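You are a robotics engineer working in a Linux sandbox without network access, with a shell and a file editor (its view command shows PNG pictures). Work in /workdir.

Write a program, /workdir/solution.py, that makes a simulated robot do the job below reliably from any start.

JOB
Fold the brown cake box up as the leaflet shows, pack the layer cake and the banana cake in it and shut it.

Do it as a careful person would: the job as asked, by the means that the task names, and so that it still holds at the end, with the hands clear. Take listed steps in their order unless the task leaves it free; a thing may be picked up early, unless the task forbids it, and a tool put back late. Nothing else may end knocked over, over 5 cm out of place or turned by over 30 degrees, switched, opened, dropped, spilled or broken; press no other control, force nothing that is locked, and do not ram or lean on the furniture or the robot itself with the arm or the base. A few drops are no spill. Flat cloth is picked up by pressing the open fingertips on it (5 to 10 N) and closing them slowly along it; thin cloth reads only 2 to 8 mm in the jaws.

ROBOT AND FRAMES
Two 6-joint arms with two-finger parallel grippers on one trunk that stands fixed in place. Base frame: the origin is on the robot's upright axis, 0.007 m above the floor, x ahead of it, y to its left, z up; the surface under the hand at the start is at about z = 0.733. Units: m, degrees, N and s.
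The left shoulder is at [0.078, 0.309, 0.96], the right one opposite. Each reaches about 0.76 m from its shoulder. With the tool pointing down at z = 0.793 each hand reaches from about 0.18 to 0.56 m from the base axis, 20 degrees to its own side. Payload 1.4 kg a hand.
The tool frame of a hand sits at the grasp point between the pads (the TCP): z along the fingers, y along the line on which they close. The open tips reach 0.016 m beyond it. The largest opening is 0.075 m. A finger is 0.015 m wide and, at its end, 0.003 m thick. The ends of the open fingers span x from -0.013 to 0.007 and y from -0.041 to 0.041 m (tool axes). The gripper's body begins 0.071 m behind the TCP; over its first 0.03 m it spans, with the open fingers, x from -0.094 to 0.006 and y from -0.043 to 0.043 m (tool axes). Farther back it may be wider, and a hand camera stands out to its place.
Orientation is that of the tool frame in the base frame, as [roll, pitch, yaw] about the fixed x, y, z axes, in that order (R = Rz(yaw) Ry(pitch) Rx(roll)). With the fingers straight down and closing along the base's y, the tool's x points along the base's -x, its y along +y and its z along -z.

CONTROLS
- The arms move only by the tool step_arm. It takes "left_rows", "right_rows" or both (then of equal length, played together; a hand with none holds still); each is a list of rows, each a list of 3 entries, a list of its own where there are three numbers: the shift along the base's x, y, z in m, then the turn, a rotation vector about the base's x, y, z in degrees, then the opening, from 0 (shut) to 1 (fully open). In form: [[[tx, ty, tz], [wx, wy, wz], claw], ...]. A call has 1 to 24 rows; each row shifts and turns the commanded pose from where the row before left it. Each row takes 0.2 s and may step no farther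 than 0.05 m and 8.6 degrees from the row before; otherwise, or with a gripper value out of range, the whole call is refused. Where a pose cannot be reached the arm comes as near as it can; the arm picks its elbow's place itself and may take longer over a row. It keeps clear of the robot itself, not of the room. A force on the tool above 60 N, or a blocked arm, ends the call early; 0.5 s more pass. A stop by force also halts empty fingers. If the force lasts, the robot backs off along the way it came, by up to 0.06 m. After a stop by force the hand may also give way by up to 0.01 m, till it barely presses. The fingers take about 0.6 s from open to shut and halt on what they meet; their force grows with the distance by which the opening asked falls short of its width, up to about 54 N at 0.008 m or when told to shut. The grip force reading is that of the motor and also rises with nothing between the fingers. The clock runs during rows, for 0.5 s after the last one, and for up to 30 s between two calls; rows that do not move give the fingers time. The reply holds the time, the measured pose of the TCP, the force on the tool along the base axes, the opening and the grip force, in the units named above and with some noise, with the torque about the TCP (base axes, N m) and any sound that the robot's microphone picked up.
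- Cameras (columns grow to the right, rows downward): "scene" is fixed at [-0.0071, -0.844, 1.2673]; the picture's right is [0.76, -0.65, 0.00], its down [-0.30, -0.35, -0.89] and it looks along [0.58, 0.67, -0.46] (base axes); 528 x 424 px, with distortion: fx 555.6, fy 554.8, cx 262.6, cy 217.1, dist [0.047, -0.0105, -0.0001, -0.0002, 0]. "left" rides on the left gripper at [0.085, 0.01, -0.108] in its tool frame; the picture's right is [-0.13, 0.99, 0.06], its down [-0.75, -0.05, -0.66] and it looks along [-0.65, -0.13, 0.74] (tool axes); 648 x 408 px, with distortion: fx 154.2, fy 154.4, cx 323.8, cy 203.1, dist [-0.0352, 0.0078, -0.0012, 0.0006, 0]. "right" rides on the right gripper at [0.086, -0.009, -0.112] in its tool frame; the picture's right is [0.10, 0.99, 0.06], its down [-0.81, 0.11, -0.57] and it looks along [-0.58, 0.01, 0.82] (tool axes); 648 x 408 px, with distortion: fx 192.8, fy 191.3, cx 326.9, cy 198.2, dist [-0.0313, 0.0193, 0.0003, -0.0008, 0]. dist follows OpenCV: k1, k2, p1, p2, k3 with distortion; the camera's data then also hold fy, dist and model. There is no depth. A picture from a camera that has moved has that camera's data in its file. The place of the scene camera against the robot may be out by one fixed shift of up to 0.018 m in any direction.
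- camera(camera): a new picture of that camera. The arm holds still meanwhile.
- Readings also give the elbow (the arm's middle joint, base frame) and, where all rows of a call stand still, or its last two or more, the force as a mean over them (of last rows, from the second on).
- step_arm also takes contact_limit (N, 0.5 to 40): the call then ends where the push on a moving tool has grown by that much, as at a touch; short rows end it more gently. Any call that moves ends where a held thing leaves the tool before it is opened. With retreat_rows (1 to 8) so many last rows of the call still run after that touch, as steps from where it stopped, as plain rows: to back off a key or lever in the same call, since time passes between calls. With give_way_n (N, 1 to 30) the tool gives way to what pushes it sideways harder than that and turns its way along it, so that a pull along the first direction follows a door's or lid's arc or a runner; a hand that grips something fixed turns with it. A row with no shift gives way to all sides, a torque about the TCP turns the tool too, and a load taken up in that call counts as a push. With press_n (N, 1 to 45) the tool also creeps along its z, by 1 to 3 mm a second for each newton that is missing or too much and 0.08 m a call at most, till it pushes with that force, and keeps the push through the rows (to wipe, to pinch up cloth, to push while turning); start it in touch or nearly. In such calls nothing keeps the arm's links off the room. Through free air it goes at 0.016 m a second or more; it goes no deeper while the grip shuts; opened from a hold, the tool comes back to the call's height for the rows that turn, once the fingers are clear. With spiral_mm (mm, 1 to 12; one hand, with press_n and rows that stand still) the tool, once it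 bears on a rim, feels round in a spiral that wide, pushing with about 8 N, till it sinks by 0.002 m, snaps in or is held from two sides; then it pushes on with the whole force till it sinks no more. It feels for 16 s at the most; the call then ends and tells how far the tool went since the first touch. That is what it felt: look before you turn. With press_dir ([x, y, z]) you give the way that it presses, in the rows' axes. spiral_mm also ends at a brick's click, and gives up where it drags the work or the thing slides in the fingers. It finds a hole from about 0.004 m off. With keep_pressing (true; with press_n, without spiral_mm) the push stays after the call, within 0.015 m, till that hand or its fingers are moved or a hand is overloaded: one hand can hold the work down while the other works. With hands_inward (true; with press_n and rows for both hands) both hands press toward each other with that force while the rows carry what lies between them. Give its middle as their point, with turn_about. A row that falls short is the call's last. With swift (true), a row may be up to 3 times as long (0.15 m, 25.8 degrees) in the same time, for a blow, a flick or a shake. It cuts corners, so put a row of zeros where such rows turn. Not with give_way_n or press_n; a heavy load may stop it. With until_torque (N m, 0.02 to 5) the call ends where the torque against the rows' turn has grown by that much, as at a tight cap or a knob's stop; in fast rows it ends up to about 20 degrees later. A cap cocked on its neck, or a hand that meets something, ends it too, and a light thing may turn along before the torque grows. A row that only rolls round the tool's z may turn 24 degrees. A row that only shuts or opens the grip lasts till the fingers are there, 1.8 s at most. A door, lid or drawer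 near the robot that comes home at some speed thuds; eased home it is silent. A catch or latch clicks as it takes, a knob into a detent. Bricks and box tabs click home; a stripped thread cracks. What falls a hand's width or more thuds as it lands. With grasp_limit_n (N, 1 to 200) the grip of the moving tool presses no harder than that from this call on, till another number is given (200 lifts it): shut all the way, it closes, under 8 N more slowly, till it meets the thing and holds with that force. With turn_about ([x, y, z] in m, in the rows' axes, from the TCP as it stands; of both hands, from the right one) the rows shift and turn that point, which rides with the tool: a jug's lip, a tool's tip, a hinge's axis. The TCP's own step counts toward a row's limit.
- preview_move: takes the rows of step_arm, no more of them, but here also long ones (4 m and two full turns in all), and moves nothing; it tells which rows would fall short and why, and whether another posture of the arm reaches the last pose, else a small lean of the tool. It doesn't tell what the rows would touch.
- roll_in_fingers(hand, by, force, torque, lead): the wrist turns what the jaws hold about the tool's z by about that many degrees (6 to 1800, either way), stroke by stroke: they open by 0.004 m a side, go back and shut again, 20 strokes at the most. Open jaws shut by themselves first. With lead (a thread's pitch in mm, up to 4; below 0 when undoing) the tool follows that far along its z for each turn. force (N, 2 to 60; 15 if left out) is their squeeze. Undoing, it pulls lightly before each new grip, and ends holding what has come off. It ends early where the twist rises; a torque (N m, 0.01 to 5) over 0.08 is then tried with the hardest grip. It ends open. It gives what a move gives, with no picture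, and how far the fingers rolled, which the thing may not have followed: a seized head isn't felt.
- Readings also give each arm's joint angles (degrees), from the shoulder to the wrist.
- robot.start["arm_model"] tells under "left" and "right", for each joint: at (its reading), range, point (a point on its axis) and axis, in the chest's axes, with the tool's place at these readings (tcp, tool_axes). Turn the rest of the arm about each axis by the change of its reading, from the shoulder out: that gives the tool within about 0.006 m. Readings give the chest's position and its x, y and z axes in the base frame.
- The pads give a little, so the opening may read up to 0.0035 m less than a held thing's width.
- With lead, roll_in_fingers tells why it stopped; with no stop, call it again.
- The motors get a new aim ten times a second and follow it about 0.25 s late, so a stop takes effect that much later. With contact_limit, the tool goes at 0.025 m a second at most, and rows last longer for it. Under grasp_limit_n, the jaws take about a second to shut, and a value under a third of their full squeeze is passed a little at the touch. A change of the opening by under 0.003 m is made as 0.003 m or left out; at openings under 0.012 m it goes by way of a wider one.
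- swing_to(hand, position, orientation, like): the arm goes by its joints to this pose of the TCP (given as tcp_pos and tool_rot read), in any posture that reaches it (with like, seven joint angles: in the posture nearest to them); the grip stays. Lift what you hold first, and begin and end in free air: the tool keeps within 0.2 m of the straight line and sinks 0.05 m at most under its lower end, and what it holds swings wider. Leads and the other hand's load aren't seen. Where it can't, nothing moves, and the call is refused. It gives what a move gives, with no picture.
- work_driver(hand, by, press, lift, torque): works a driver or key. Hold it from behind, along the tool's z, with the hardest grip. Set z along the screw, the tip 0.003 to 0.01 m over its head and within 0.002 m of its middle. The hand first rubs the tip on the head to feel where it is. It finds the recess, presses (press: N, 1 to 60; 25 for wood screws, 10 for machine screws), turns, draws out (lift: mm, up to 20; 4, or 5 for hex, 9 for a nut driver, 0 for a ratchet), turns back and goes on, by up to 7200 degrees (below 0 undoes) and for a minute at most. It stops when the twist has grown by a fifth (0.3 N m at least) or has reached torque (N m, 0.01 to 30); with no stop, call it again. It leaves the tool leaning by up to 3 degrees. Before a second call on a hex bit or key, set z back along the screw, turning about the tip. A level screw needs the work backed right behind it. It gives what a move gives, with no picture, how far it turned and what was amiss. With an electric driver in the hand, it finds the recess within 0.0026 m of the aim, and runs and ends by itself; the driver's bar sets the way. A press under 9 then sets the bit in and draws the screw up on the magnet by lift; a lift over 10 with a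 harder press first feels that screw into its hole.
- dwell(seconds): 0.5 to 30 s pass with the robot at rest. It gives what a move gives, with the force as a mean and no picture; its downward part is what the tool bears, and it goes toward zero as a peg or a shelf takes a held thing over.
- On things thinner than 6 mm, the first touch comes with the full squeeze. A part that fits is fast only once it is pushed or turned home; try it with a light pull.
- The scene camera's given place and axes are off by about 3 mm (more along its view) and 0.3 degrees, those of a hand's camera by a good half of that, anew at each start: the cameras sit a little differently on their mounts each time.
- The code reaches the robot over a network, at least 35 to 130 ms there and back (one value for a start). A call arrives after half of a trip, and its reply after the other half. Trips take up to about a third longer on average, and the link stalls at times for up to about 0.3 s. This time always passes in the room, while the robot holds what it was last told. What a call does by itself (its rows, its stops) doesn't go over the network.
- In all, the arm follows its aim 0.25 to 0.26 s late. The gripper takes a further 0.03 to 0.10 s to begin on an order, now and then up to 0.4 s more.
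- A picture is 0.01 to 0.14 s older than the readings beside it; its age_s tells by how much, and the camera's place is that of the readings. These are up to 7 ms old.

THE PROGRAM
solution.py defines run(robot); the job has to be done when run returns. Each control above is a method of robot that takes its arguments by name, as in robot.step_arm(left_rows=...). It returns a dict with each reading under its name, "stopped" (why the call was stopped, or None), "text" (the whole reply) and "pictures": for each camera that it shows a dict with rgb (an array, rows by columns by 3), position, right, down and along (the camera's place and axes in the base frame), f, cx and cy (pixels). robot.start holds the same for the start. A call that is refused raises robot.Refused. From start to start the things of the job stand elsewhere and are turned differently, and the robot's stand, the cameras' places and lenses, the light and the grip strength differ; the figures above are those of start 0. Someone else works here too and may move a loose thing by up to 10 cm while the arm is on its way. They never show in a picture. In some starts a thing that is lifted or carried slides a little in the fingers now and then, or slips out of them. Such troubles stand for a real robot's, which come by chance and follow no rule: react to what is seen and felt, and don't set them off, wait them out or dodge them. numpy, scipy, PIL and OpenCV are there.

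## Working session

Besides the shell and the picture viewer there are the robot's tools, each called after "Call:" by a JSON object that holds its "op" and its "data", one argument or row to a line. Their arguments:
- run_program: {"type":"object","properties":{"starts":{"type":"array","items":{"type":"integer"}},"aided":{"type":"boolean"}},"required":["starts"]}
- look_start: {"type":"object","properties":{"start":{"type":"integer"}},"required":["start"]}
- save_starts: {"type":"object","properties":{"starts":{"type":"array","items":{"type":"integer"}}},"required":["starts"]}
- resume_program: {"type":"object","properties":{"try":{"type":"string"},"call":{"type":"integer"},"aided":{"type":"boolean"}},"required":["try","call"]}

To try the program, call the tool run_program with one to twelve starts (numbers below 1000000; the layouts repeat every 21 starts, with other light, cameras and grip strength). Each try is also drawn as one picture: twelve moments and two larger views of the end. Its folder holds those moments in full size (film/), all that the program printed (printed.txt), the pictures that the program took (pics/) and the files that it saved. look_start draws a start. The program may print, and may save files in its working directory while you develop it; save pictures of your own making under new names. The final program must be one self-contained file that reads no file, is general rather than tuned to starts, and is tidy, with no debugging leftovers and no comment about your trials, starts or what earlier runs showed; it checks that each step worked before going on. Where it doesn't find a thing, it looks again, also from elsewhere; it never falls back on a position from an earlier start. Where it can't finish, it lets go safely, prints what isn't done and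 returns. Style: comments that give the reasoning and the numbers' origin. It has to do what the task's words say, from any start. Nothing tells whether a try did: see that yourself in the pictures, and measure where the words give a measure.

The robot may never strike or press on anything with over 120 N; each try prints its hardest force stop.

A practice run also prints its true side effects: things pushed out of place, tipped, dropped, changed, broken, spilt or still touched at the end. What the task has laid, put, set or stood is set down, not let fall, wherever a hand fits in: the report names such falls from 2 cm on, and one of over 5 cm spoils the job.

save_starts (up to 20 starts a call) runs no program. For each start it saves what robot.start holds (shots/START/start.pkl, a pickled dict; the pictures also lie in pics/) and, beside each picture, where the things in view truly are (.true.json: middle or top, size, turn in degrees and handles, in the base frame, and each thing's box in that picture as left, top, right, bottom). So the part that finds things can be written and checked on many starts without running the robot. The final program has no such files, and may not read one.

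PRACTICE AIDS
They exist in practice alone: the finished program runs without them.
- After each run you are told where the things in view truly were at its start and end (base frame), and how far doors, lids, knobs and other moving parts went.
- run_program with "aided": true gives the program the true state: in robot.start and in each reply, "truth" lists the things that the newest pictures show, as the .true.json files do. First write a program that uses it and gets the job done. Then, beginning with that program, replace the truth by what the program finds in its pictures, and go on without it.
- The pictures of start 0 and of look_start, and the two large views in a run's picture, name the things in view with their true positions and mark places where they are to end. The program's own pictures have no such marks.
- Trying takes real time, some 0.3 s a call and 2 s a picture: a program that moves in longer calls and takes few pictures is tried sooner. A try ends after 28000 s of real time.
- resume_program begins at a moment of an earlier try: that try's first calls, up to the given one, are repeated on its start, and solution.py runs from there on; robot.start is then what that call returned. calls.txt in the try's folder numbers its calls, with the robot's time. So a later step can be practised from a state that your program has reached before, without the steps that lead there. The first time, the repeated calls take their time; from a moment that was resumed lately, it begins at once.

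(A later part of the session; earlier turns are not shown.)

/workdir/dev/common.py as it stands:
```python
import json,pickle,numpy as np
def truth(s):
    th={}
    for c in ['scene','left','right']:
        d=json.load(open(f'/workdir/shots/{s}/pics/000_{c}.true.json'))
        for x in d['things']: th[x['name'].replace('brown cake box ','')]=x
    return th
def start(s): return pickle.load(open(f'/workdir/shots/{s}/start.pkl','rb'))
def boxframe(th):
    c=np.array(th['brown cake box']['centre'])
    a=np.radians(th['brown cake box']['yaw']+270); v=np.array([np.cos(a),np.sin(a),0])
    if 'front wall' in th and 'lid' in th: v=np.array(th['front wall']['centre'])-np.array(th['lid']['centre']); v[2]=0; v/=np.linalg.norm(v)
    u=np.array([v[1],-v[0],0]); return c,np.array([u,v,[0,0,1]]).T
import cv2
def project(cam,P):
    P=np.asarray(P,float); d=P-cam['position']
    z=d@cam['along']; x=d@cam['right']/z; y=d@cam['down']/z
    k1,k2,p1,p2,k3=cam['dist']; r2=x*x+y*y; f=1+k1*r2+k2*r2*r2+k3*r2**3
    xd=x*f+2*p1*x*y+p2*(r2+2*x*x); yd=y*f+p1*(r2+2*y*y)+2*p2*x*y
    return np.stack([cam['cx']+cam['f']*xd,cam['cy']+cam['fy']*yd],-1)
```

```bash
cd /workdir; cat src/f_fold.py
```

```text
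# ---------------------------------------------------------------- folding

# Fingers that point down reach about 480 from their arm's foot, less than the blank spans. So the box is slid between
# spots: out where a near crease is well on the table, in for the far ones, and midway between the arms for the front.
NEAR_SPOT, FAR_SPOT, FRONT_SPOT, LID_SPOT = (450, -170), (418, -230), (410, -20), (458, 0)


def find_box(rig):
    views = [View(name, rig.reply["pictures"][name], rig.reply) for name in ("scene", "right", "left")]
    for i in tries(4, "the flat box is not to be seen clearly"):
        if belief := find_blank(views):
            rig.belief = belief
            if calibrate(rig):
                return
        for hand in rig.hands:
            point = np.array([400, (-250, -120, -380)[i % 3] + 350 * (hand is rig.left), 0.0])
            hand.overlook(point, hand.facing(point), 200)
        views = [rig.view(name) for name in ("scene", "right", "left")]


def calibrate(rig):
    """Each hand pictures the blank in postures that move every joint, which pins its errors down. Gives whether it did."""
    def learn(camera):
        fit, (share,) = rig.belief.fitted([rig.view(camera)], WIDE)
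        rig.belief = fit if share > FITS else rig.belief
        return share > FITS

    postures = [(0, -10, 0, 150, 60), (75, -5, 25, 90, 40), (50, -25, -25, 120, 50), (0, -30, 0, 110, 20),
                (-75, -5, -25, 90, 40), (-50, -25, 25, 80, 80), (0, 15, 0, 80, 100)]
    for hand in rig.hands:
        hand.goal = hand.tool
    rig.right.rest()
    watched = learn("scene")
    for hand in rig.hands:
        fits = 0
        for yaw, pitch, roll, height, back in postures:
            point = rig.belief.place[:3] + (0, 90 * SIDE[hand.name], height)
            poses = [pose(hand.facing(point, yaw, pitch, roll), point + d * hand.facing(point)[:, 0]) for d in range(back, 400, 10)]
            hand.move(next((T for T in poses if hand.room(T) > 4), max(poses, key=hand.room)), speed=200)
            fits += learn(hand.name)
        hand.rest()
        if fits < 4:
            return False
    # Had the blank been moved meanwhile, its move would have gone into the arms' errors.
    if watched and not learn("scene"):
        return False
    rig.belief.freeze()
    return True


class Crease:
    """A hand at a crease that lies on the table, with its jaws closing across it.

    Places are `out` from the crease and `z` above it; `tilt` leans the fingertips outward. The inner finger stands on
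    the fixed side and pins the blank, while the outer finger works the panel.
    """

    def __init__(self, hand, name, along, length):
        self.hand, self.rig, self.length, self.span = hand, hand.rig, length, min(JAWS, length + 22)
        _, at, axis, _ = PANELS[name]
        self.frame = pose(np.column_stack([np.cross(EZ, axis), -axis, EZ]), at + np.abs(axis) * along)
        self.room, self.way = max((hand.room(*[self.pose(tilt, out, 0, TIP, way) for tilt in (0, 28) for out in (-20, 20)]), way)
                                  for way in (1, -1))

    def pose(self, tilt, out, z, at=TIP, way=None):
        R = aim((sind(tilt), 0, -cosd(tilt)), (way or self.way) * EX)
        return self.rig.belief.box @ self.frame @ placed(R, np.array([out, 0, z]), at)

    def inner(self, tilt, out, z, gap):
        return self.pose(tilt, out, z, fingertip(-self.way, gap))

    def outer(self, tilt, out, z, gap, up=0):
        return self.pose(tilt, out, z, fingertip(self.way, gap, up))

    def look(self, out):
        """Low angles show best from beyond the panel's edge, upright ones from inside. The camera is 85 beside the tool."""
        T = self.pose(0, out, 0) @ shift(-45, 0, 0)
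        return self.rig.look(self.hand, *apply(inv(self.rig.belief.box), T[:3, 3])[:2], T[:3, :3])

    def straddle(self):
        """Brings the outer finger down beside the panel's edge. The tilt is the card's thickness over the open jaws."""
        self.hand.travel(self.outer(-2.3, self.length + 4, 6, self.span), self.span)
        self.hand.settle()

    def stroke(self, seconds):
        """Lifts a flat panel, which has nothing to grip: the outer finger takes its edge by friction and rocks up."""
        hand, length, span = self.hand, self.length, self.span
        self.straddle()
        hand.contact = fingertip(-self.way, span - 25)
        hand.move(self.outer(-2.3, length + 4, 0, span), push=[NONE, -32 * EZ])
        hand.contact = fingertip(-self.way, span - 7)
        hand.move(self.inner(-2.3, length + 7 - span, 3, span - 6), 0, grasp_limit_n=16)  # under 13 N the edge slips
        gap = max(hand.width, length)
        hand.move([self.inner(tilt, length - gap, 3, gap) for tilt in np.linspace(5, 28, 5)])
        self.rig.dwell(seconds)
        # The jaws open before the push ends, or the panel would spring the blank away.
        hand.gap = width = max(hand.width, 40)
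        out = length - gap
        hand.move([self.inner(28, out, 3, width), self.inner(28, out, 3, width + 5), self.inner(28, out + 4, 5, JAWS), self.inner(28, out + 10, 45, JAWS)],
                  [width + 3, width + 6, JAWS, JAWS], [-25 * EZ, -14 * EZ, NONE, NONE], grasp_limit_n=200)

    def stand_up(self, angle):
        """Levers a lifted panel upright between the closing jaws."""
        hand, length = self.hand, self.length
        self.straddle()
        hand.move(self.outer(0, length * cosd(angle) + 1, 3, length + 6), length + 6, -6 * EZ)
        up = length * sind(angle) - 3  # where the edge meets the outer finger, and stays
        angles = np.linspace(angle, 90, 12)
        gaps = list((up * cosd(angles) + CARD) / sind(angles))
        hand.move([self.outer(0, length * cosd(a) + CARD / 2 * sind(a), length * sind(a), gap, up) for a, gap in zip(angles, gaps)],
                  gaps, [(a / 20 - 7) * EZ for a in angles], speed=60)

    def bend(self, held, seconds):
        """Shuts the jaws on a standing panel and turns it about its crease."""
        hand = self.hand
        hand.move(gap=0)
        out, _, z = apply(inv(self.rig.belief.box @ self.frame) @ hand.tool, TIP)
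        arc = [self.pose(tilt, out - z * sind(tilt), z * cosd(tilt)) for tilt in np.linspace(0, held - 90, int(held - 80) // 9)]
        hand.move(arc, push=-2.5 * EZ)  # enough to keep the crease on the table
        self.rig.dwell(seconds)
        hand.move(arc[-2::-1])
        hand.move(self.inner(0, out, z, 40), 40, NONE, speed=20)  # slowly, as the jaws follow late

    def press_over(self, angle, held, force):
        """Folds a standing panel far over and holds it there, so that it springs back less."""
        # The farther in the inner finger stands, the longer the outer one's lever can be at a tilt of 28 degrees.
        hand, pin = self.hand, min(60, JAWS - 9 - self.length * cosd(angle))
        lever, inward = 0.49 * pin, -(self.rig.belief.box @ self.frame)[:3, 0]

        def pinned(tilt, gap):
            return self.inner(tilt, -pin, 3, gap), gap

        def folded(a):
            reach = pin + lever * cosd(a) + CARD / 2 * sind(a), lever * sind(a) - CARD / 2 * (1 + cosd(a))
            return pinned(bearing(*reach), np.hypot(*reach))

        hand.travel(self.inner(0, -pin, 8, JAWS), JAWS)
        hand.settle()
        hand.contact = fingertip(-self.way, 50)
        hand.move(*pinned(0, JAWS), push=[NONE, -22 * EZ])
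        hand.move(*map(list, zip(*[pinned(0, gap) for gap in np.linspace(JAWS, pin + 4, 5)[1:]])))
        hand.contact = fingertip(-self.way, 30)
        path = [pinned(tilt, pin * cosd(tilt) + 2) for tilt in (7, 14, 21)] + [folded(a) for a in np.linspace(120, held, 5)]
        hand.move(*map(list, zip(*path[:-1])))
        hand.contact = TIP
        hand.move(*path[-1], force * (0.12 * inward - EZ))  # straight down, the finger would slide off the slope
        self.rig.dwell(8)
        hand.move(*map(list, zip(*path[::-1], pinned(0, 60))), -22 * EZ)
        hand.move(push=NONE)


def fold_up(rig, name, places, length, least, spot=None, force=25):
    """Folds a flat panel till it rests at `least` degrees or more, choosing each move by the angle that it has.
    The box is kept on its spot meanwhile: under slick pads it creeps, and the table's edge is near."""
    # Card held for 8 s springs back to 0.64 of the angle, less 7 degrees; under load the hand falls 4 degrees short.
    hand, held = rig.right, (least + 2 + 7) / 0.64 + 4

    def handiest():
        return max((Crease(hand, name, along, length) for along in places), key=lambda crease: min(crease.room, 3.5))

    def measured():
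        for _ in range(2):
            low = rig.belief.folds[name] < 45
            if low == (handiest().look(100 if low else -80)[name] < 45):
                break
            rig.belief.expect(name, None, 15)
        return rig.belief.folds[name]

    levered = False
    for _ in tries(12, f"the {name} does not stay up"):
        if (angle := measured()) >= least:
            return
        if spot:
            slide_box(rig.right, spot)
        crease, levered = handiest(), 21 < angle < 48 and not (levered and angle < 30)
        with attempt(hand):
            if angle < 30 and not levered:
                rig.belief.expect(name, angle + 10, 10)
                crease.stroke(1)
            elif levered:
                rig.belief.expect(name, 60, 20)
                crease.stand_up(angle - 4)  # a finger that expects the edge too high comes down on top of it
                crease.bend(118, 3)
            elif held < 156 and hand.room(crease.pose(held - 90, -20, 10)) > 3:  # farther over, the hand meets the base
                rig.belief.expect(name, 86, 12)
                hand.travel(crease.pose(0, 0, 24), JAWS)
                crease.bend(held, 8)
                held += 2
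            else:
                rig.belief.expect(name, 88, 12)
                crease.press_over(angle, held + 4, force)
                held = min(168, held + 2)
        for ear in (child for child in CREASES if PANELS[child][0] == name):
            rig.belief.expect(ear, None, 8)  # the table bends the ears back while their side rises


def slide_box(hand, spot):
    """Slides the box square to the robot onto a spot, by its upright near side."""
    rig, v = hand.rig, 55 if hand.name == "left" else -20
    target = lying(*spot, rig.belief.place[2], 0)
    for _ in tries(5, "the box does not slide into reach"):
        start = rig.belief.box
        if norm(rig.belief.place[:2] - spot) < 12 and abs(rig.belief.place[3]) < 4:
            return

        def grip(way):
            return placed(aim(-EZ, way * EX), np.array([-HALF_U, v, 14]))

        G = grip(hand.way_round(lambda way: [start @ grip(way), target @ grip(way)]))
        with attempt(hand):
            hand.travel(start @ G, JAWS)
            hand.move(gap=0)
            hand.move([blend(start, target, t) @ shift(0, 0, 3) @ G for t in (0.25, 0.5, 0.75, 1)], speed=80)
            hand.move(push=hand.needed(4))
            hand.move(gap=60, push=NONE)
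            rig.belief.place[[0, 1, 3]] = *spot, 0
        rig.look(hand, 0, v - 20)


def hold(hand, u, v, force):
    """Pins the blank with shut fingers that lean away from the other hand."""
    side = SIDE[hand.name]
    hand.travel(hand.rig.at((0.2, -0.7 * side, -1), side * EX, (u, v, 17)), 0)
    hand.move(shift(0, 0, -12) @ hand.goal, push=-2 * EZ, speed=15)  # stiff fingers on card make a hard knock
    hand.move(push=-force * EZ)


def fold_ear(hand, name):
    """Grips an ear from above and swings it far enough in to spring back square."""
    rig, su, sv = hand.rig, 1 if "far" in name else -1, 1 if "front" in name else -1
    held = 149 if "front" in name else 154  # a front ear past square would be in the inner wall's way

    def grip(angle, way, radius=47, outward=0):
        along = np.array([-su * sind(angle), sv * cosd(angle), 0])
        across = np.cross(along, EZ)
        return rig.at(-EZ, way * across, (su * HALF_U, sv * EAR_V, 32) + radius * along + su * sv * outward * across)

    for _ in tries(3, f"the {name} cannot be gripped"):
        rig.belief.expect(name, None, 10)
        start = max(0, rig.look(hand, 30 * su, 130 * sv)[name]) + 15
        way = hand.way_round(lambda way: [grip(angle, way) for angle in (start, 80, held)])
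        with attempt(hand):
            # Seen edge-on, an ear hardly shows, so the jaws gather it from as far as 40 degrees outward.
            hand.travel(grip(start, way, 40, 16), JAWS)
            hand.move([grip(start, way, 40, 8), grip(start, way, 40), grip(start, way)], [50, 25, 10])
            hand.move(gap=0)
            if not 1 < hand.width < 7:
                raise Upset
            hand.move([grip(angle, way) for angle in np.linspace(start, held, 18)], push=-3 * EZ)
            rig.dwell(6)
            hand.move([grip(angle, way) for angle in np.linspace(held, 90, 8)], push=NONE)
            hand.move(gap=25)
            return rig.belief.expect(name, 90, 2)


def fold_sides(rig):
    """The near side is finished last: while it still leans out, the hand that bends the far one has room above it."""
    side = (0, -55, 55), 53.4
    fold_up(rig, "near side", *side, 48)
    slide_box(rig.right, FAR_SPOT)
    fold_up(rig, "far side", *side, 84, FAR_SPOT)
    slide_box(rig.right, NEAR_SPOT)
    fold_up(rig, "near side", *side, 84, NEAR_SPOT, force=38)


def fold_ears(rig):
    slide_box(rig.right, FAR_SPOT)
    rig.right.rest()
    hold(rig.left, 0, 175, 15)
    for name in ("far back ear", "near back ear"):
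        fold_ear(rig.right, name)
    rig.right.rest()
    make_room(rig)
    slide_box(rig.right, FRONT_SPOT)
    hold(rig.right, 0, -200, 15)
    for name in ("far front ear", "near front ear"):
        fold_ear(rig.left, name)


class Front:
    """The left hand at the front wall. `curl` is the sum of the two creases of the narrow top."""
    FACE = HALF_V + CARD / 2

    def __init__(self, rig):
        self.rig, self.hand = rig, rig.left
        self.top = Crease(rig.left, "top", -10, 58.7)  # the edge between the two tabs

    @property
    def locked(self):
        """The proof is a click from each of the two tabs."""
        return self.rig.heard.count("click") >= 2

    def pose(self, tilt, v, z, finger):
        return self.rig.at((0, -sind(tilt), -cosd(tilt)), self.top.way * EY, (-5, v, z), finger)

    @staticmethod
    def inner_wall(front, curl, r):
        """The v and z of a point on the inner wall's outer face, r from its crease."""
        return outside("inner", 0, INNER_V + r, front=front, top=curl / 2, inner=curl / 2)[1:]

    def swing_up(self, curl):
        """Slips the fingers under the lifted inner wall and pushes it up; the front wall follows till it meets the ears."""
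        hand = self.hand
        hand.travel(self.pose(58, 212, 30, TIP), 0)
        hand.move(self.pose(58, 202, 4, TIP))
        hand.settle()
        hand.move([self.pose(58, v, 1, TIP) for v in (198, 183)], push=-1.5 * EZ, speed=50)
        for front, r, tilt, gap in ((5, 40, 56, 0), (12, 37, 52, 0), (20, 35, 48, 0), (30, 33, 42, 0), (40, 32, 36, 0), (50, 32, 32, 40),
                                    (60, 32, 32, 75), (70, 32, 32, 75), (80, 32, 32, 75), (88, 32, 32, 75), (90, 32, 32, 75)):
            push, hand.contact = hand.needed(9), fingertip(-self.top.way, gap)
            hand.move(self.pose(tilt, *self.inner_wall(front, curl + (85 - curl) * front / 90, r), hand.contact), gap, push, speed=60)

    def push_up(self):
        """Pushes a front wall that has sprung half open back against the ears, with the outer finger."""
        finger = fingertip(self.top.way, JAWS)
        self.hand.travel(self.pose(42, 150, 33, finger), JAWS, 120)
        self.hand.contact = finger
        self.hand.move([self.pose(42, v, 33, finger) for v in (110, self.FACE)], push=[NONE, -6 * self.rig.belief.box[:3, 1]], speed=60)

    def set_top(self):
        """Backs the front wall with the outer finger and presses the inner one flat on the top's inner edge. That sinks
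        the ears and sets the crease that will spring the tabs down; else the inner wall might do all the bending."""
        hand, inward = self.hand, -self.rig.belief.box[:3, 1]
        # A steeper finger would only press the inner wall onto the ears. Once the inner pad bears the load, the outer
        # finger comes off the wall, or its friction would jam the crease.
        for tilt, gap, z, down in ((42, 58, 30, 0), (56, 46, 26, 0), (63, 36, 24, 4), (63, 36, 22, 28), (57, 44, 15, 28)):
            hand.contact = fingertip(-self.top.way, gap, 6)
            hand.move(self.pose(tilt, self.FACE, z, fingertip(self.top.way, gap)), gap, 6 * inward - down * EZ, speed=40)
        self.rig.dwell(6)
        hand.move(push=NONE)

    def roll_in(self):
        """The inner finger rolls the inner wall down and squeezes its tabs home."""
        hand = self.hand
        for angle, r in ((120, 32), (135, 40), (145, 45), (152, 47), (152, 47)):
            v, z = self.inner_wall(90, angle, r)
            reach = self.FACE - v, max(0, z - 28)
            push, hand.contact = hand.needed(8), fingertip(self.top.way, np.hypot(*reach))
            hand.move(self.pose(bearing(*reach), self.FACE, min(z, 28), hand.contact), np.hypot(*reach), push, speed=40)
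        # The tabs rub along the base and have to lift the inner wall by their length. So the squeeze acts at the very
        # bottom, and rocking the jaws keeps their friction from holding the wall down.
        for z in (12, 3, 3):
            hand.move(self.pose(0, self.FACE, z, fingertip(self.top.way, 33)), 33, hand.needed(25))
        for _ in range(4):
            if hand.width > 3 * CARD + 2:
                self.squeeze(4, 200)
        if not self.locked:  # the tabs stand over their slots, and the slipping pads drag them down
            self.squeeze(20, 14)
            hand.move(push=-30 * EZ)
        hand.move(gap=hand.width + 5, push=NONE, grasp_limit_n=200)
        hand.move(gap=JAWS)

    def squeeze(self, z, force):
        """Takes both walls between the fingertips at a height, and rocks them."""
        hand, poses = self.hand, [self.pose(tilt, self.FACE, z, fingertip(self.top.way, 12)) for tilt in (8, 0)]
        hand.move(gap=23, push=NONE, grasp_limit_n=200)
        hand.move(poses[1])
        for _ in range(3):
            if abs(hand.miss[2]) > 4:
                hand.move(push=hand.needed(12))
        hand.move(gap=0, grasp_limit_n=force)
        hand.move(poses, push=-2 * EZ, speed=30)
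        self.rig.dwell(2)

    def press_top(self):
        """Presses on the top, for tabs that stand over their slots. Set askew, the fingers' ends span its width."""
        T = self.rig.at(-EZ, self.top.way * (EX + EY), (-5, 78, WALL))
        self.hand.travel(shift(0, 0, 12) @ T, 0)
        self.hand.settle()
        self.hand.move(T, push=[-2 * EZ, -30 * EZ], speed=20)
        self.hand.move(push=NONE)


def fold_front(rig):
    work, rig.heard = Front(rig), ""
    for _ in tries(9, "the front wall does not lock"):
        folds = work.top.look(90) if rig.belief.folds["front"] < 20 else rig.look(rig.left, -30, 70)
        front, curl = folds["front"], folds["top"] + folds["inner"]
        with attempt(rig.left, rig.right):
            if front > 80:  # it would have sprung open, had its tabs not caught in their slots
                work.press_top()
            else:
                if not rig.right.push.any() or norm(apply(inv(rig.belief.box) @ rig.right.tool, TIP)) > 50:
                    rig.left.rest()
                    hold(rig.right, 0, -20, 22)
                if front < 20 and curl < 10:
                    rig.belief.expect("top", folds["top"] + 4, 6)
                    work.top.stroke(4)
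                    continue
                for name, angle, sigma in (("front", 70, 20), ("top", 55, 10), ("inner", 80, 20)):
                    rig.belief.expect(name, angle, sigma)
                work.swing_up(curl) if front < 20 else work.push_up()
                work.set_top()
                work.roll_in()
        rig.left.rest()
        if work.locked:
            break
        rig.right.rest()
    for name, angle in (("front", 89.5), ("top", 82), ("inner", 97.5)):  # where the slots hold the inner wall
        rig.belief.expect(name, angle, 0.5)


def fold_wings_and_flap(rig):
    # The wings must lean in a little to pass inside the sides. The flap is left short of square: its spring against
    # the front wall is all that keeps the lid shut.
    for end, spot in (("far", FRONT_SPOT), ("near", LID_SPOT)):
        rig.belief.expect(end + " side", None, 3)
        rig.look(rig.right, 0, -40)
        slide_box(rig.right, spot)
        fold_up(rig, end + " wing", [-228], 45.2, max(92, rig.belief.folds[end + " side"] + 3), spot)
    fold_up(rig, "flap", [0], 45.8, 48, LID_SPOT)
```

```bash
cd /workdir; cat src/h_lid.py; cat dev/gx.py; cat dev/t_g11.py; cat dev/t_g10.py; cat dev/t_g9.py; tail -30 solution.py
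```

```text
# ---------------------------------------------------------------- the lid

def hold_front(rig):
    """The left hand holds the front wall lightly, or the box would tip or slide when its lid is pushed."""
    rig.left.travel(rig.at((0.35, 0, -1), EY, (-25, 78, 32)), 30)
    rig.left.settle(2)
    rig.left.move(gap=7)


def from_behind(rig, tilt, point):
    """The right hand's pose with its shut fingers on a point, leaning back by `tilt`."""
    return rig.at((0.3, sind(tilt), -cosd(tilt)), EY, point)


def on_lid(rig, back, lid, r, gap=0):
    """The right hand's pose on the lid's outer face, r from its hinge."""
    return from_behind(rig, np.interp(back, (60, 90), (58, 50)), outside("lid", -10, LID_V - r, 1.5 + gap, back=back, lid=lid))


def push_lid(rig, stations):
    """Leads the lid through stations of (back wall's angle, lid's angle, fingertip's distance from the hinge)."""
    for a, b in zip(stations, stations[1:]):
        rig.right.move([on_lid(rig, *between) for between in np.linspace(a, b, 3)[1:]], push=rig.right.needed(6), speed=100)
        if norm(rig.right.miss) > 25:
            raise Upset


def lift_by_flap(rig, flap):
    """Lifts the lid by its flap as far as the two arms leave room; it springs back to a gap that takes a finger."""
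    hand = rig.right

    def grip(way, back, lid, flap):
        frame = rig.belief.box @ panel_frames(dict(back=back, lid=lid, flap=flap))["flap"]
        return frame @ placed(aim((0.35, 1, 0), way * EZ), np.array([0, FLAP_V - 22, 0]))

    stations = [(0, 0, flap), (0, 0, 100), (7, 5, 100), (12, 10, 100), (18, 17, 100), (25, 21, 100)]
    way = hand.way_round(lambda way: [grip(way, *station) for station in stations])
    hand.travel(grip(way, *stations[0]), 40)
    hand.move(gap=0)
    hand.move([grip(way, *station) for station in stations], speed=100)
    rig.dwell(4)
    hand.move(grip(way, 12, 5, 75))
    hand.move(gap=50)
    hand.move(hand.goal @ shift(0, 0, -30))


# The back wall and the lid give alike at first; then the wall stands against the ears and the lid alone turns.
RISING = [(14, 11, 135), (25, 18, 135), (42, 15, 135), (60, 12, 135), (80, 12, 135), (90, 20, 135)]


def stand_back_wall(rig, back, lid):
    """Gets the right hand's fingers under the lid and pushes it up till the back wall stands."""
    hand = rig.right
    if back + lid < 20:
        hand.travel(from_behind(rig, 58, (-10, FLAP_V - 48, 25)), 0, 120)
        hand.move(from_behind(rig, 58, (-10, FLAP_V - 23, 6)))
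        hand.settle(2)
        hand.move(from_behind(rig, 58, (-10, FLAP_V + 15, 6)), speed=80)
    else:
        hand.travel(shift(*-70 * rig.belief.box[:3, 1]) @ on_lid(rig, back, lid, 135), 0, 240)
        hand.move(on_lid(rig, back, lid, 135, 2), speed=100)
    push_lid(rig, [(back, lid, 135)] + [station for station in RISING[:-1] if station[0] > back + 5] + [(90, max(lid, 20), 135)])
    rig.dwell(4)


def look_at_lid(rig):
    """The lid's angle shows by where its end is over the table, so the right hand looks from high above that."""
    rig.left.rest()
    rig.right.move(rig.right.raised(rig.right.goal, 240))
    folds = rig.look(rig.right, 40, -170, rot(EY, -10) @ DOWN, 270)
    rig.right.travel(from_behind(rig, 30, (-40, -420, 150)), height=240)
    return folds


def raise_lid(rig):
    for _ in tries(5, "the lid does not come up"):
        folds = rig.belief.folds
        if folds["back"] > 30:
            return
        with attempt(rig.right, rig.left):
            if rig.left.gap > 10:
                hold_front(rig)
            if outside("lid", 0, FLAP_V, **folds)[2] < 12:
                for name, angle, sigma in (("back", 8, 4), ("lid", 3, 3), ("flap", None, 3)):
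                    rig.belief.expect(name, angle, sigma)
                lift_by_flap(rig, folds["flap"])
                rig.look(rig.right, 0, -280)
                continue
            rig.belief.expect("back", 42, 15)
            rig.belief.expect("lid", 6, 3)
            stand_back_wall(rig, folds["back"], folds["lid"])
            rig.right.move([on_lid(rig, back, 5, 135) for back in (75, 60, 45)], push=NONE, speed=100)
            rig.right.move(shift(*-90 * rig.belief.box[:3, 1]) @ rig.right.goal)
            rig.left.move(gap=30)
        look_at_lid(rig)


def on_top(lid, gap=0):
    return outside("lid", 10, FLAP_V + 42, gap, back=90, lid=lid)


def over_lid(rig, lid, tilt, gap):
    return rig.at((0.25, -sind(tilt), -cosd(tilt)), (0, cosd(tilt), -sind(tilt)), on_top(lid), fingertip(-1, gap))


def tuck_flap(rig, lid, flap):
    """The left hand forks over the lid's corner, bends the flap in past square and leads it down behind the front wall."""
    left, right = rig.hands

    def fork(lid, flap):
        a, b = on_top(lid, 4), outside("flap", 10, FLAP_V - 30, back=90, lid=lid, flap=flap)
        return rig.at(np.cross(unit(b - a), EX) + 0.2 * EX, b - a, (a + b) / 2), norm(b - a)

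    T, gap = fork(lid - 2, flap)
    left.move(before_front(rig, 140, 50))
    left.move(before_front(rig, 140, 130))
    left.move(T @ shift(0, 0, -25), gap)
    left.settle(3)
    left.move(T, speed=50)
    # The left hand now pushes the box backward, so the right one leaves the lid and backs the box instead.
    right.move([on_lid(rig, 90, lid, 70, 30), on_lid(rig, 90, lid, -20, 35), from_behind(rig, 50, (10, -110, 40))], push=NONE)
    right.move(from_behind(rig, 50, (10, -84, 40)), speed=50)
    for angle, flap in ((57, 80), (56, 95), (55, 110), (55, 118), (55, 118), (62, 116), (68, 114), (73, 112), (77, 108), (80, 104)):
        T, gap = fork(max(angle, lid - 5), flap)
        right.move(push=right.needed(8))
        left.contact = fingertip(1, gap)
        left.move(T, gap, left.needed(8), speed=50)
    # The lid would spring up again, so the finger on it presses on while the other one lets the flap onto the wall.
    press_lid(rig, [(81, 22, 52), (83, 10, 54), (85, 2, 70)])
    right.move(push=NONE)


def press_lid(rig, stations):
    """One finger presses the lid through stations of (angle, hand's lean, opening) and on down till it is flush.
    By then the hand leans so that the other finger can't land on the front wall."""
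    left = rig.left
    for angle, tilt, gap in stations + [(angle, -8, 70) for angle in (87, 89, 90, 90)]:
        push, left.contact = left.needed(14) * (0.3, 0.3, 1), fingertip(-1, gap)
        left.move(over_lid(rig, angle, tilt, gap), gap, push, speed=50)
    rig.dwell(6)
    left.move(shift(0, 0, 90) @ left.goal, push=NONE)


def before_front(rig, v, z):
    return rig.at((0.2, -1, -0.7), EY, (-10, v, z))


def shut(rig):
    left, right = rig.hands
    for _ in tries(4, "the lid does not stay shut"):
        folds = look_at_lid(rig)
        ajar = 180 - folds["back"] - folds["lid"]
        if ajar < 3:
            return
        for name, sigma in (("back", 15), ("lid", 20), ("flap", 14)):
            rig.belief.expect(name, 90, sigma)
        with attempt(left, right):
            if ajar < 12:  # so low, the flap can only be inside
                left.travel(over_lid(rig, 86 - ajar, -8, 70), 70, 100)
                press_lid(rig, [(90 - ajar, -8, 70)])
                continue
            if folds["lid"] < 30:
                hold_front(rig)
                stand_back_wall(rig, folds["back"], folds["lid"])
                left.move(gap=30)
                left.move(shift(0, 0, 35) @ left.goal)
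                left.move([shift(*50 * rig.belief.box[:3, 1]) @ left.goal, before_front(rig, 120, 45)])
            else:
                left.travel(before_front(rig, 150, 45), 30)
            left.move(before_front(rig, 85, 42), speed=60)
            if folds["lid"] >= 30:
                stand_back_wall(rig, folds["back"], folds["lid"])
            push_lid(rig, [(90, max(folds["lid"], lid), r) for lid, r in ((20, 135), (33, 110), (48, 85), (60, 85))])
            tuck_flap(rig, max(folds["lid"], 60), folds["flap"])
            right.move(from_behind(rig, 50, (10, -200, 60)))
import numpy as np, pickle
def run(robot):
    r=[robot.start]; log=[]
    def w(): return r[0]['left_grip_width']*1e3
    def F(): return r[0]['left_grip_force']
    def rec(a,g,tag): log.append((a,g,w(),F(),0,bool(r[0]['stopped']),r[0].get('heard'),tag))
    def go(g,n=1,tag=None,**k):
        a=w(); r[0]=robot.step_arm(left_rows=[[[0,0,0],[0,0,0],x/75] for x in np.atleast_1d(g)]*n,**k); rec(a,g,tag)
    def dwell(s,tag): a=w(); r[0]=robot.dwell(seconds=s); rec(a,0,tag)
    def touch(tag):
        go(w()+9,grasp_limit_n=200)
        for _ in range(14):
            go(w()-2.3); go(w()-2.3)
            if F()>0.8: break
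            go(w()+5)
        rec(0,0,tag)
    try: exp(**locals())
    finally: pickle.dump(log,open('g.pkl','wb'))
import pickle,glob,collections,sys
L=pickle.load(open(glob.glob('../runs/%s*/g.pkl'%sys.argv[1])[0],'rb')); D=collections.defaultdict(list)
for a,g,w,f,t,s,h,tag in L:
    if tag or h: D[tag].append('%.1f'%(w-a) if 'free' in str(tag) else '%.1f>%.1f/%.1f%s%s'%(a,w,f,'*'*s,h or ''))
for k in D: print(k,*D[k])
"""t_g10.py RUN...: each grip on a cake: the touches (width/force), then the forces while it is held"""
from ld import *
import re,glob
for d in [d for r in sys.argv[1:] for d in sorted(glob.glob('/workdir/runs/%s*'%r))]:
    L=pickle.load(open(d+'/log.pkl','rb')); th={}; cur=None; out=[]
    for i,x in enumerate(L):
        if not x: continue
        n,k,r=x; th.update({x['name']:x for x in r.get('truth',[])})
        if 'left_grip_width' not in r: continue
        w,f=r['left_grip_width']*1e3,r['left_grip_force']; p=np.array(r['left_tcp_pos'])
        near=[c for c in ('layer cake','banana cake') if c in th and np.linalg.norm(p-th[c]['centre'])<0.045]
        crack='crack' in str(r.get('heard'))
        if near and (f>1.2 or crack) and 30<w<62:
            if not cur or i-cur[0]>8: out.append('\n  %d %s%.0f:'%(i,near[0][0],1000*th[near[0]]['size'][1])); last=None
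            cur=(i,); s='%.1f/%.1f'%(w,f)
            if crack or not last or abs(w-last[0])>.35 or abs(f-last[1])>1: out.append(s+'*'*bool(r['stopped'])+'CRACK'*crack); last=w,f
    print(d.split('/')[-1],*out)
"""t_g9.py RUN a b: the left jaws' orders, widths, forces and texts"""
from ld import *
run,a,b=sys.argv[1:4]; L=pickle.load(open(rundir(run)+'/log.pkl','rb')); o=[]
for i in range(int(a),int(b)):
    n,k,r=L[i]
    if 'left_grip_width' not in r: continue
    rows=k.get('left_rows'); t=[l for l in r['text'].split('\n') if not l.startswith(('left_','right_','chest','time_s','stops so')) and 'joints allow' not in l]
    o.append('%d %s%s>%.1f/%.1f%s'%(i,'%.1f'%(rows[-1][2]*75) if rows else n[:2]+'R','L%.1f'%k['grasp_limit_n'] if 'grasp_limit_n' in k else '',r['left_grip_width']*1e3,r['left_grip_force'],' '+' '.join(t)[:int(sys.argv[4]) if len(sys.argv)>4 else 30] if t else ''))
print(' | '.join(o))
import numpy as np, pickle
def run(robot):
    r=[robot.start]; log=[]
    def w(): return r[0]['left_grip_width']*1e3
    def F(): return r[0]['left_grip_force']
    def rec(a,g,tag): log.append((a,g,w(),F(),0,bool(r[0]['stopped']),r[0].get('heard'),tag))
    def go(g,n=1,tag=None,**k):
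        a=w(); r[0]=robot.step_arm(left_rows=[[[0,0,0],[0,0,0],x/75] for x in np.atleast_1d(g)]*n,**k); rec(a,g,tag)
    def dwell(s,tag): a=w(); r[0]=robot.dwell(seconds=s); rec(a,0,tag)
    def touch(tag):
        go(w()+9,grasp_limit_n=200)
        for _ in range(14):
            go(w()-2.3); go(w()-2.3)
            if F()>0.8: break
            go(w()+5)
        rec(0,0,tag)
    try: exp(**locals())
    finally: pickle.dump(log,open('g.pkl','wb'))
def exp(go,w,F,dwell,touch,**k):
    for i,d in enumerate((2.3,2.3,4,4,5,6,8)):
        tag='%d step%.0f'%(i,d); touch(tag); go(w()-d,tag=tag); dwell(1,tag); dwell(8,tag)
    touch('end')
```

```bash
cd /workdir/dev; ./py t_g10.py 077 | cut -c1-330; ls /workdir/runs | tail -30 | tr '\n' ' '
```

```text
077_start14 
  75 b44: 43.5/2.3 43.0/3.9 42.8/5.2 42.8/4.0 
  140 l44: 44.1/2.5 43.9/3.7 43.7/5.2 43.3/2.8* 
  768 l44: 43.3/1.3 43.0/4.2 42.8/6.0 
  832 b44: 43.5/3.1 43.3/5.0 43.3/3.9
077_start15 
  68 b49: 48.6/2.8 48.5/4.8 
  115 l49: 48.5/4.5 46.7/50.4 46.5/48.9* 46.5/50.0 46.5/48.9 
  708 l49: 48.6/2.6 48.5/4.8 
  760 b49: 48.6/2.9 48.5/5.7 48.5/4.5
077_start16 
  61 b44: 49.6/3.8 48.3/5.9 44.5/7.1 
  101 b44: 47.4/1.8 46.7/3.0 46.2/2.8 47.0/1.3 44.5/8.8* 44.5/7.7 
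  172 b44: 50.2/2.9* 49.8/3.2 49.1/2.5* 48.6/3.7 47.5/4.6 48.6/1.5 46.1/8.4 
  226 b44: 50.2/2.4 49.8/2.8* 49.0/2.0* 48.6/3.3 46.6/5.1 47.8/1.7 45.1/8.4 44.5/4.5 40.6/13.8CRACK 39.7/7.6 
  298 l44: 43.0/1.8 42.6/3.2 42.2/4.4 40.8/9.0* 40.8/7.9 
  899 l44: 42.4/2.7 41.9/4.2 41.4/4.7 40.2/8.8 
  975 b44: 39.7/2.7 39.0/5.5 38.7/2.4 40.3/2.7 37.8/8.1 37.3/5.9*
077_start17 
  79 b43: 41.6/2.1 41.2/3.4* 40.9/4.4 
  140 l43: 41.8/1.8 41.4/3.6 40.9/3.8 40.9/4.9 
  776 l43: 42.0/1.8 41.6/2.0* 41.6/3.3 41.2/3.6 42.0/1.3 39.3/6.7* 
  851 b43: 47.5/1.3 46.8/2.2 46.2/2.4 45.8/2.5* 43.9/5.4* 39.3/5.8CRACK 38.9/3.9 35.1/10.0 33.4/4.4 
  943 b43: 37.8/2.0 37.2/2.3* 36.3/1.8* 35.1/2.2 35.1/3.7 36.3/2.0 33.4/4.5 
  1035 b43: 34.4/1.6 33.8/2.9 33.4/5.2 
  1102 b43: 38.6/1.5 37.8/1.3 
  1114 b43: 35.7/2.8 35.3/3.4 33.4/5.2 
  1183 b43: 37.4/1.7 36.5/1.4 35.1/1.6 34.7/2.6 35.9/1.5 33.6/4.6 35.3/3.0* 33.2/5.9 
  1277 b43: 34.4/2.0 33.8/2.4* 33.6/3.6 
  1359 b43: 34.4/1.8 33.8/2.4
077_start18 
  54 l47: 57.2/1.4 57.2/4.9 
  88 l47: 52.8/3.7 52.4/3.2 52.2/5.6 52.6/7.5 
  142 b47: 47.2/3.1 46.8/4.9 46.4/9.9 
  739 l47: 47.2/2.1 47.0/4.5 46.8/6.0 
  809 b47: 47.2/2.4 47.0/4.4 46.4/9.8
077_start19 
  72 l45: 44.5/2.1 44.2/3.7 43.3/11.5 
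  137 b45: 44.5/2.3 44.2/3.7 44.1/5.3 44.0/4.0 
  778 l45: 44.7/2.6 44.4/3.7 
  839 b45: 44.7/2.8 43.4/0.1*CRACK 
  855 b45: 40.7/1.3 40.3/3.3 39.6/6.8
077_start20 
  68 l49: 48.4/1.9 48.1/4.0 47.8/5.5 
  122 b49: 48.4/2.1* 48.1/3.8 48.1/5.1 47.8/4.0 
  784 l49: 48.1/3.0* 48.1/4.4 
  850 b49: 48.4/2.8 48.1/4.2
077_start22 
  67 l48: 47.9/4.0 47.9/5.6 
  120 b48: 47.9/5.1 47.9/3.9 47.9/4.9 
  730 l48: 48.2/2.1 47.9/4.3 47.9/5.5 
  799 b48: 47.9/4.5 47.9/5.6 47.9/4.5
077_start23 
  57 l49: 55.9/6.7 
  91 l49: 51.8/4.0 51.7/5.3 
  150 l49: 50.5/3.8 50.1/4.0 
  235 l49: 41.9/1.9 41.4/3.8 41.3/4.9 40.5/12.7 
  290 b49: 48.6/2.6 48.3/4.3 48.2/5.8 47.0/14.3* 45.9/0.0*CRACK 42.6/3.9 41.7/13.3 
  907 l49: 42.3/1.4 41.7/1.6 41.4/4.6 40.9/8.7 
  990 b49: 43.1/2.9 42.7/5.4 41.9/12.3 41.9/11.0 41.9/12.1
077_start25 
  57 l45: 48.6/2.2 47.7/5.5 
  113 b45: 44.4/1.5 43.8/2.7* 42.6/5.9* 
  712 l45: 43.5/2.3 42.3/6.1 
  778 b45: 43.5/2.2 42.9/3.3 42.6/5.1
077_start26 
  59 b44: 49.3/6.4 
  105 l44: 43.6/2.8 43.6/4.5 
  690 l44: 43.6/2.4 43.6/3.8 43.6/5.2 43.6/4.0 
  756 b44: 43.6/2.8 43.6/5.0 44.3/10.2 44.3/8.8 43.6/5.8 54.0/1.3 
  821 b44: 44.3/2.5 43.9/4.0 43.6/2.7* 43.9/4.5 43.6/2.8 
  882 b44: 43.6/3.4 43.6/4.4 43.6/5.5 43.6/4.3 43.6/5.5 43.6/4.2
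077_start6 
  68 l46: 45.4/1.3 45.0/2.8 44.6/3.3 44.6/5.0 44.5/3.9
064_start17 064_start18 064_start6 065_start18 066_start18 067_start17 068_start12 069_start17 070_start17 071_start17 072_start17 073_start17 074_start17 075_start17 076_start12 077_start14 077_start15 077_start16 077_start17 077_start18 077_start19 077_start20 077_start22 077_start23 077_start25 077_start26 077_start6 078_start19 079_start19 080_start19 
```

```bash
cd /workdir/dev; cat ld.py; cat t_g8.py; cat harness.py; ./py t_g8.py 077_start23 50 75 layer | cut -c1-200
```

```text
import glob,pickle,json,sys,time
for f in sorted(glob.glob('/workdir/src/[a-y]_*.py')): exec(compile(open(f).read(),f,'exec'))
np.set_printoptions(precision=1,suppress=True,linewidth=200)
def rundir(run): return sorted(glob.glob('/workdir/runs/%s*'%('' if run=='.' else run)),key=lambda s:int(s.split('/')[-1].split('_')[0]))[-1]
def load(run):
    log=pickle.load(open(rundir(run)+'/log.pkl','rb'))
    for x in log:
        for p in (x[2].get('pictures',{}).values() if x else []):
            if p['rgb'].ndim<3: p['rgb']=cv2.imdecode(p['rgb'],1)
    return log
def reading(log,i):
    while 'left_tcp_pos' not in log[i][2]: i-=1
    return log[i][2]
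def sheet(ims,nc=2,name='/tmp/a.png'):
    H=max(i.shape[0] for i in ims); W=max(i.shape[1] for i in ims); nc=min(nc,len(ims)); out=np.zeros((H*((len(ims)+nc-1)//nc),W*nc,3),np.uint8)
    for k,i in enumerate(ims): out[k//nc*H:k//nc*H+i.shape[0],k%nc*W:k%nc*W+i.shape[1]]=i
    cv2.imwrite(name,out)
from common import truth,start,boxframe
import common
TK = {'near side':'right side','far side':'left side','near front ear':'right front ear','far front ear':'left front ear','near back ear':'right back ear','far back ear':'left back ear',
      'front':'front wall','top':'wall top','inner':'inner wall','back':'back wall','lid':'lid','near wing':'right lid wing','far wing':'left lid wing','flap':'lid flap'}
def tplace(th):
    b = th['brown cake box']; yaw = (b['yaw'] + 360) % 360 - 180
    pts = [(np.array(th[k]['pivot']) - b['centre'], a) for k, a in (('left side', 0), ('front wall', 90), ('right side', 180), ('back wall', 270)) if k in th]
    d = [((bearing(p[0], p[1]) - a - yaw + 180) % 360 - 180) for p, a in pts]
    return np.r_[np.array(b['centre']) * 1000, yaw + np.clip(np.sum(d) / (len(d) + 1),-.5,.5)]
def overlay(b,v,label=''):
    im=np.clip(v.rgb[...,::-1]*(0.55+0.45*v.clear[...,None]),0,255).astype(np.uint8).copy(); T=inv(b.camera(v)); fr=b.frames(b.x)
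    for n in PANELS: cv2.polylines(im,[np.int32(16*v.project(apply(T@fr[n],RIMS[n])))],True,(255,120,0),1,cv2.LINE_AA,4)
    for p in b.outline(v,T,fr)[2]: cv2.circle(im,tuple(np.int32(16*p)),16,(0,255,0),-1,cv2.LINE_AA,4)
    if v.name!='scene': im=im[::-1,::-1].copy()
    cv2.putText(im,label,(4,16),0,0.55,(0,255,255),2); return im
"""t_g8.py RUN a b [cake]: fingertip in the true cake's frame"""
from ld import *
run,a,b=sys.argv[1:4]; name=(sys.argv+['layer'])[4]+' cake'; L=pickle.load(open(rundir(run)+'/log.pkl','rb')); S,K=pickle.load(open(rundir(run)+'/states.pkl','rb')); a,b=int(a),int(b)
st=pickle.loads(S[max(k for k in S if k<=a)]); B=Belief(st['x'],st['cov']); th={}; o=[]
for i,x in enumerate(L[:b]):
    if not x: continue
    n,k,r=x; th.update({x['name']:x for x in r.get('truth',[])})
    if i<a or 'left_grip_width' not in r: continue
    c=th[name]; T=B.correction('left',read_joints('left',r))@read_pose('left',r); F=lying(*(1000*np.array(c['centre'][:2])+st['off'][:2]),B.place[2]-1.5,c['yaw']); T=inv(F)@T
    if not o: o.append('z%s y%s'%(np.round(T[:3,2],2).tolist(),np.round(T[:3,1],2).tolist()))
    o.append('%d %.1f/%.1f tip%s cz%.0f t%d%s'%(i,r['left_grip_width']*1e3,r['left_grip_force'],','.join('%.0f'%v for v in apply(T,TIP)),1000*c['centre'][2],c['tilt'],' STOP'*bool(r['stopped'])))
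print(' | '.join(o))

import pickle, traceback, time, sys, base64, zlib
TK = {'near side':'right side','far side':'left side','near front ear':'right front ear','far front ear':'left front ear','near back ear':'right back ear','far back ear':'left back ear',
      'front':'front wall','top':'wall top','inner':'inner wall','back':'back wall','lid':'lid','near wing':'right lid wing','far wing':'left lid wing','flap':'lid flap'}
SH = {k: ''.join(w[0] for w in k.split()) if ' ' in k else k[:2].upper() for k in TK}
class Rec:
    def __init__(self, robot):
        self.r = robot; self.start = robot.start; self.Refused = robot.Refused
        self.log = [('start', {}, robot.start)]; self.th = {}; self.see(robot.start)
    def see(self, out):
        self.now = {x['name'].replace('brown cake box ', ''): x for x in out.get('truth', [])}; self.th.update(self.now)
    def __getattr__(self, name):
        def f(**kw):
            if len(self.log) > 2500: raise RuntimeError("too many calls")
            out = getattr(self.r, name)(**kw); self.see(out)
            small = dict(out, pictures={k: dict(p, rgb=cv2.imencode('.png', np.asarray(p['rgb']))[1]) for k, p in out.get('pictures', {}).items()})
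            self.log.append((name, kw, small))
            for l in out['text'].split('\n'):
                if name != 'camera' and not l.startswith(('left_', 'right_', 'chest', 'time_s', 'stops so')) and 'joints allow' not in l:
                    OUT.append('LEFT' if 'left the tool' in l else '{%d %s}' % (call(), re.sub(r'approached as far as the arm can|\(the readings.*|\(1 is at the shoulder\)', '', l)[:150]))
            return out
        return f
NOTES, OUT, STATES, LOOKS, FIRST, BLOB, REC, RIG, OFF, SHOWN, STEP, LAST, MOCK = [], [], {}, {}, 0, None, None, None, np.zeros(4), {}, 0, 99, False
def call(): return FIRST + len(REC.log) - 1
def f0(a): return ','.join('%.0f' % (x + 0.0) for x in np.round(np.ravel(a)) + 0.0)
def note(*a):
    NOTES.append('[%d] ' % call() + ' '.join(map(str, (*OUT, *a)))); OUT.clear()
def tplace(th):
    b = th['brown cake box']; yaw = (b['yaw'] + 360) % 360 - 180
    return np.r_[np.array(b['centre']) * 1000, yaw]
def tnow(k): return REC.th.get(TK[k], {}).get('now', 0)
def changes():
    o = ['%s=%.0f' % (SH[k], tnow(k)) for k in TK if abs(tnow(k) - SHOWN.get(k, 0)) > 2.5 and not SHOWN.update({k: tnow(k)})]
    b = REC.th.get('brown cake box')
    if b and (abs(tplace(REC.th) - SHOWN.get('box', 0)) > (6, 6, 3, 3)).any(): SHOWN['box'] = tplace(REC.th); o.append('box' + f0(SHOWN['box']) + (' t%d' % b['tilt'] if b['tilt'] else ''))
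    for n in CAKES:
        c = REC.th.get(n)
        if c and abs(np.r_[np.array(c['centre']) * 1000, c['tilt']] - SHOWN.get(n, 0)).max() > 4: SHOWN[n] = np.r_[np.array(c['centre']) * 1000, c['tilt']]; o.append(n[:3] + f0(SHOWN[n]))
    return ' '.join(o)
def save():
    STATES[call()] = pickle.dumps(dict(step=STEP, off=OFF, shown=SHOWN, x=RIG.belief.x, cov=RIG.belief.cov, heard=RIG.heard, cakes={k: c.numbers for k, c in RIG.cakes.items()},
                                       hands=[{k: v for k, v in vars(h).items() if k != 'rig'} for h in RIG.hands]))
def wrap(owner, name, before=None, after=None):
    get, put = (owner.__getitem__, owner.__setitem__) if isinstance(owner, dict) else (lambda n: getattr(owner, n), lambda n, v: setattr(owner, n, v))
    f = get(name)
    def g(*a, **k):
        if before: before(*a, **k)
        try: r = f(*a, **k)
        except Upset as e:
            if not hasattr(e, 'told'): e.told = 1; OUT.append('UPSET(%s %s@%d)' % (e, name, call()))
            raise
        if after: after(r, *a, **k)
        return r
    put(name, g)
def after_track(ok, rig, views):
    e = f0((rig.belief.place - tplace(REC.th) - OFF)[[0, 1, 3]]) if REC.th else f0(rig.belief.place[[0, 1, 3]])
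    prior = dict(zip(CREASES, np.sqrt(np.diag(LOOKS[call()][1]))[54:]))
    bad = ['%s~%.0f' % (SH[k], a) for k, a in rig.belief.folds.items() if (abs(a - tnow(k)) > 2.5 or not REC.th) and prior[k] > 2.5]
    OUT.append('<%d %s%s %s>' % (call(), '' if ok else 'FAIL ', f0(100 * np.array(SHARES)), ' '.join([e] + bad)))
SHARES = []
def before_track(rig, views): SHARES.clear(); LOOKS[call()] = (rig.belief.x.copy(), rig.belief.cov.copy())
def order_check(r, h, T, push):
    q = h.ordered; m = min((q - LOW).min(), (HIGH - q).min()); short = norm(chain(h.name, solve(h.name, inv(RIG.belief.correction(h.name, q)) @ T))[0][:3, 3] - (inv(RIG.belief.correction(h.name, q)) @ T)[:3, 3])
    if m < -2 or short > 2:
        w = [f.name for f in traceback.extract_stack() if f.name not in ('g', 'order_check', 'rows_for', 'play', 'move', 'settle')][-2:]
        k = 'LIMIT(%s J%d' % ('/'.join(w), 1 + np.minimum(q - LOW, HIGH - q).argmin()); v = max(-m, short)
        old = [o for o in OUT if str(o).startswith(k)]
        for o in old: v = max(v, float(o.split()[-1][:-1])); OUT.remove(o)
        OUT.append('%s %.0f)' % (k, v))
def instrument():
    G = globals()
    wrap(Belief, 'fitted', None, lambda r, *a, **k: SHARES.extend(r[1]))
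    wrap(Rig, 'track', before_track, after_track); wrap(Rig, 'look', lambda *a, **k: save()); wrap(Hand, 'order', None, order_check); wrap(Hand, 'play')
    wrap(Rig, 'dwell', None, lambda r, rig, s: s > 2 and REC.th and OUT.append('(%s)' % changes()))
    for o, names in ((Crease, 'stroke bend press_over'), (Front, 'swing_up push_up set_top roll_in press_top'),
                     (G, 'hold carry_cake hold_front lift_by_flap stand_back_wall push_lid tuck_flap')):
        for n in names.split(): wrap(o, n, None, lambda r, *a, n=n, **k: OUT.append('%s: %s' % (n, changes())))
    for n in 'fold_up fold_ear slide_box'.split(): wrap(G, n, None, lambda r, *a, n=n, **k: note(changes()))
    wrap(G, 'grip_gently', None, lambda r, h, w, f: OUT.append('grip%s %.1f/%.1f %.1fN' % ('R' * int(h.gap == 0), h.width, w, h.squeeze)))
    def cal(r, rig):
        if REC.th: OFF[:] = rig.belief.place - tplace(REC.th)
        OUT.append('cal %s off %s' % (f0(100 * np.array(SHARES[-14:])), f0(OFF)))
    wrap(G, 'calibrate', lambda rig: SHARES.clear(), cal)
    def cakefit(r, *a, **k):
        if sys._getframe(2).f_code.co_name == '<genexpr>': return
        c, q = r; t = REC.th.get(c.name); OUT.append('<%d %s q%.0f %s>' % (call(), c.name[:3], 100 * q, f0(np.r_[c.numbers[:2] - OFF[:2] - 1000 * np.array(t['centre'][:2]), (c.numbers[3] - t['yaw'] + 90) % 180 - 90]) if t else f0(c.numbers)))
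    wrap(G, 'fit_cake', None, cakefit)
    wrap(G, 'find_cake', lambda *a: LOOKS.update({call(): (RIG.belief.x.copy(), RIG.belief.cov.copy())}), lambda r, b, v, n: r[1] < .76 - .03 * len(v) and OUT.append('<%d no %s%.0f>' % (call(), n[:3], 100 * r[1])))
    def made(r, rig, robot):
        global RIG; RIG = rig
        if BLOB:
            rig.belief = Belief(ST['x'], ST['cov']); rig.heard = ST['heard']; rig.cakes = {k: Cake(k, *c) for k, c in ST['cakes'].items()}
            for h, v in zip(rig.hands, ST['hands']): vars(h).update(v)
    wrap(Rig, '__init__', None, made)
    def step(i, name, f):
        def g(rig):
            global STEP; STEP = i; save()
            try: f(rig)
            except Failed as e: note('FAILED', e, changes()); raise
            note(changes(), '#%d done' % i)
        return name, g
    STEPS[:] = [step(i, *s) for i, s in enumerate(STEPS) if STEP <= i <= LAST]
real_run = run
def run(robot):
    global REC, ST, STEP, FIRST
    REC = Rec(robot)
    if BLOB: FIRST, blob = BLOB[min(BLOB, key=lambda t: abs(t - robot.start['time_s']))]; ST = pickle.loads(zlib.decompress(base64.b64decode(blob))); STEP = ST['step']; OFF[:] = ST['off']; SHOWN.update(ST['shown'])
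    instrument()
    try: real_run(REC)
    except Exception:
        e = sys.exc_info(); note('EXC', repr(e[1]), ' < '.join('%s:%d' % (f.name, f.lineno) for f in traceback.extract_tb(e[2])[:0:-1] if f.name != 'g')); print(NOTES[-1][-300:])
    finally:
        note('END', changes(), 'cpu %.0f' % time.process_time())
        if not MOCK: pickle.dump([None] * FIRST + REC.log, open('log.pkl', 'wb')); pickle.dump((STATES, LOOKS), open('states.pkl', 'wb'))
        open('notes.txt', 'w').write('\n'.join(NOTES) + '\n')
z[-0.6, 0.26, -0.75] y[-0.2, -0.96, -0.17] | 50 72.0/0.1 tip29,-4,15 cz757 t0 | 51 69.0/0.0 tip29,-3,15 cz757 t0 | 52 65.9/0.0 tip28,-3,16 cz757 t0 | 53 63.0/0.1 tip28,-3,16 cz757 t0 | 54 60.1/0.1 tip
```

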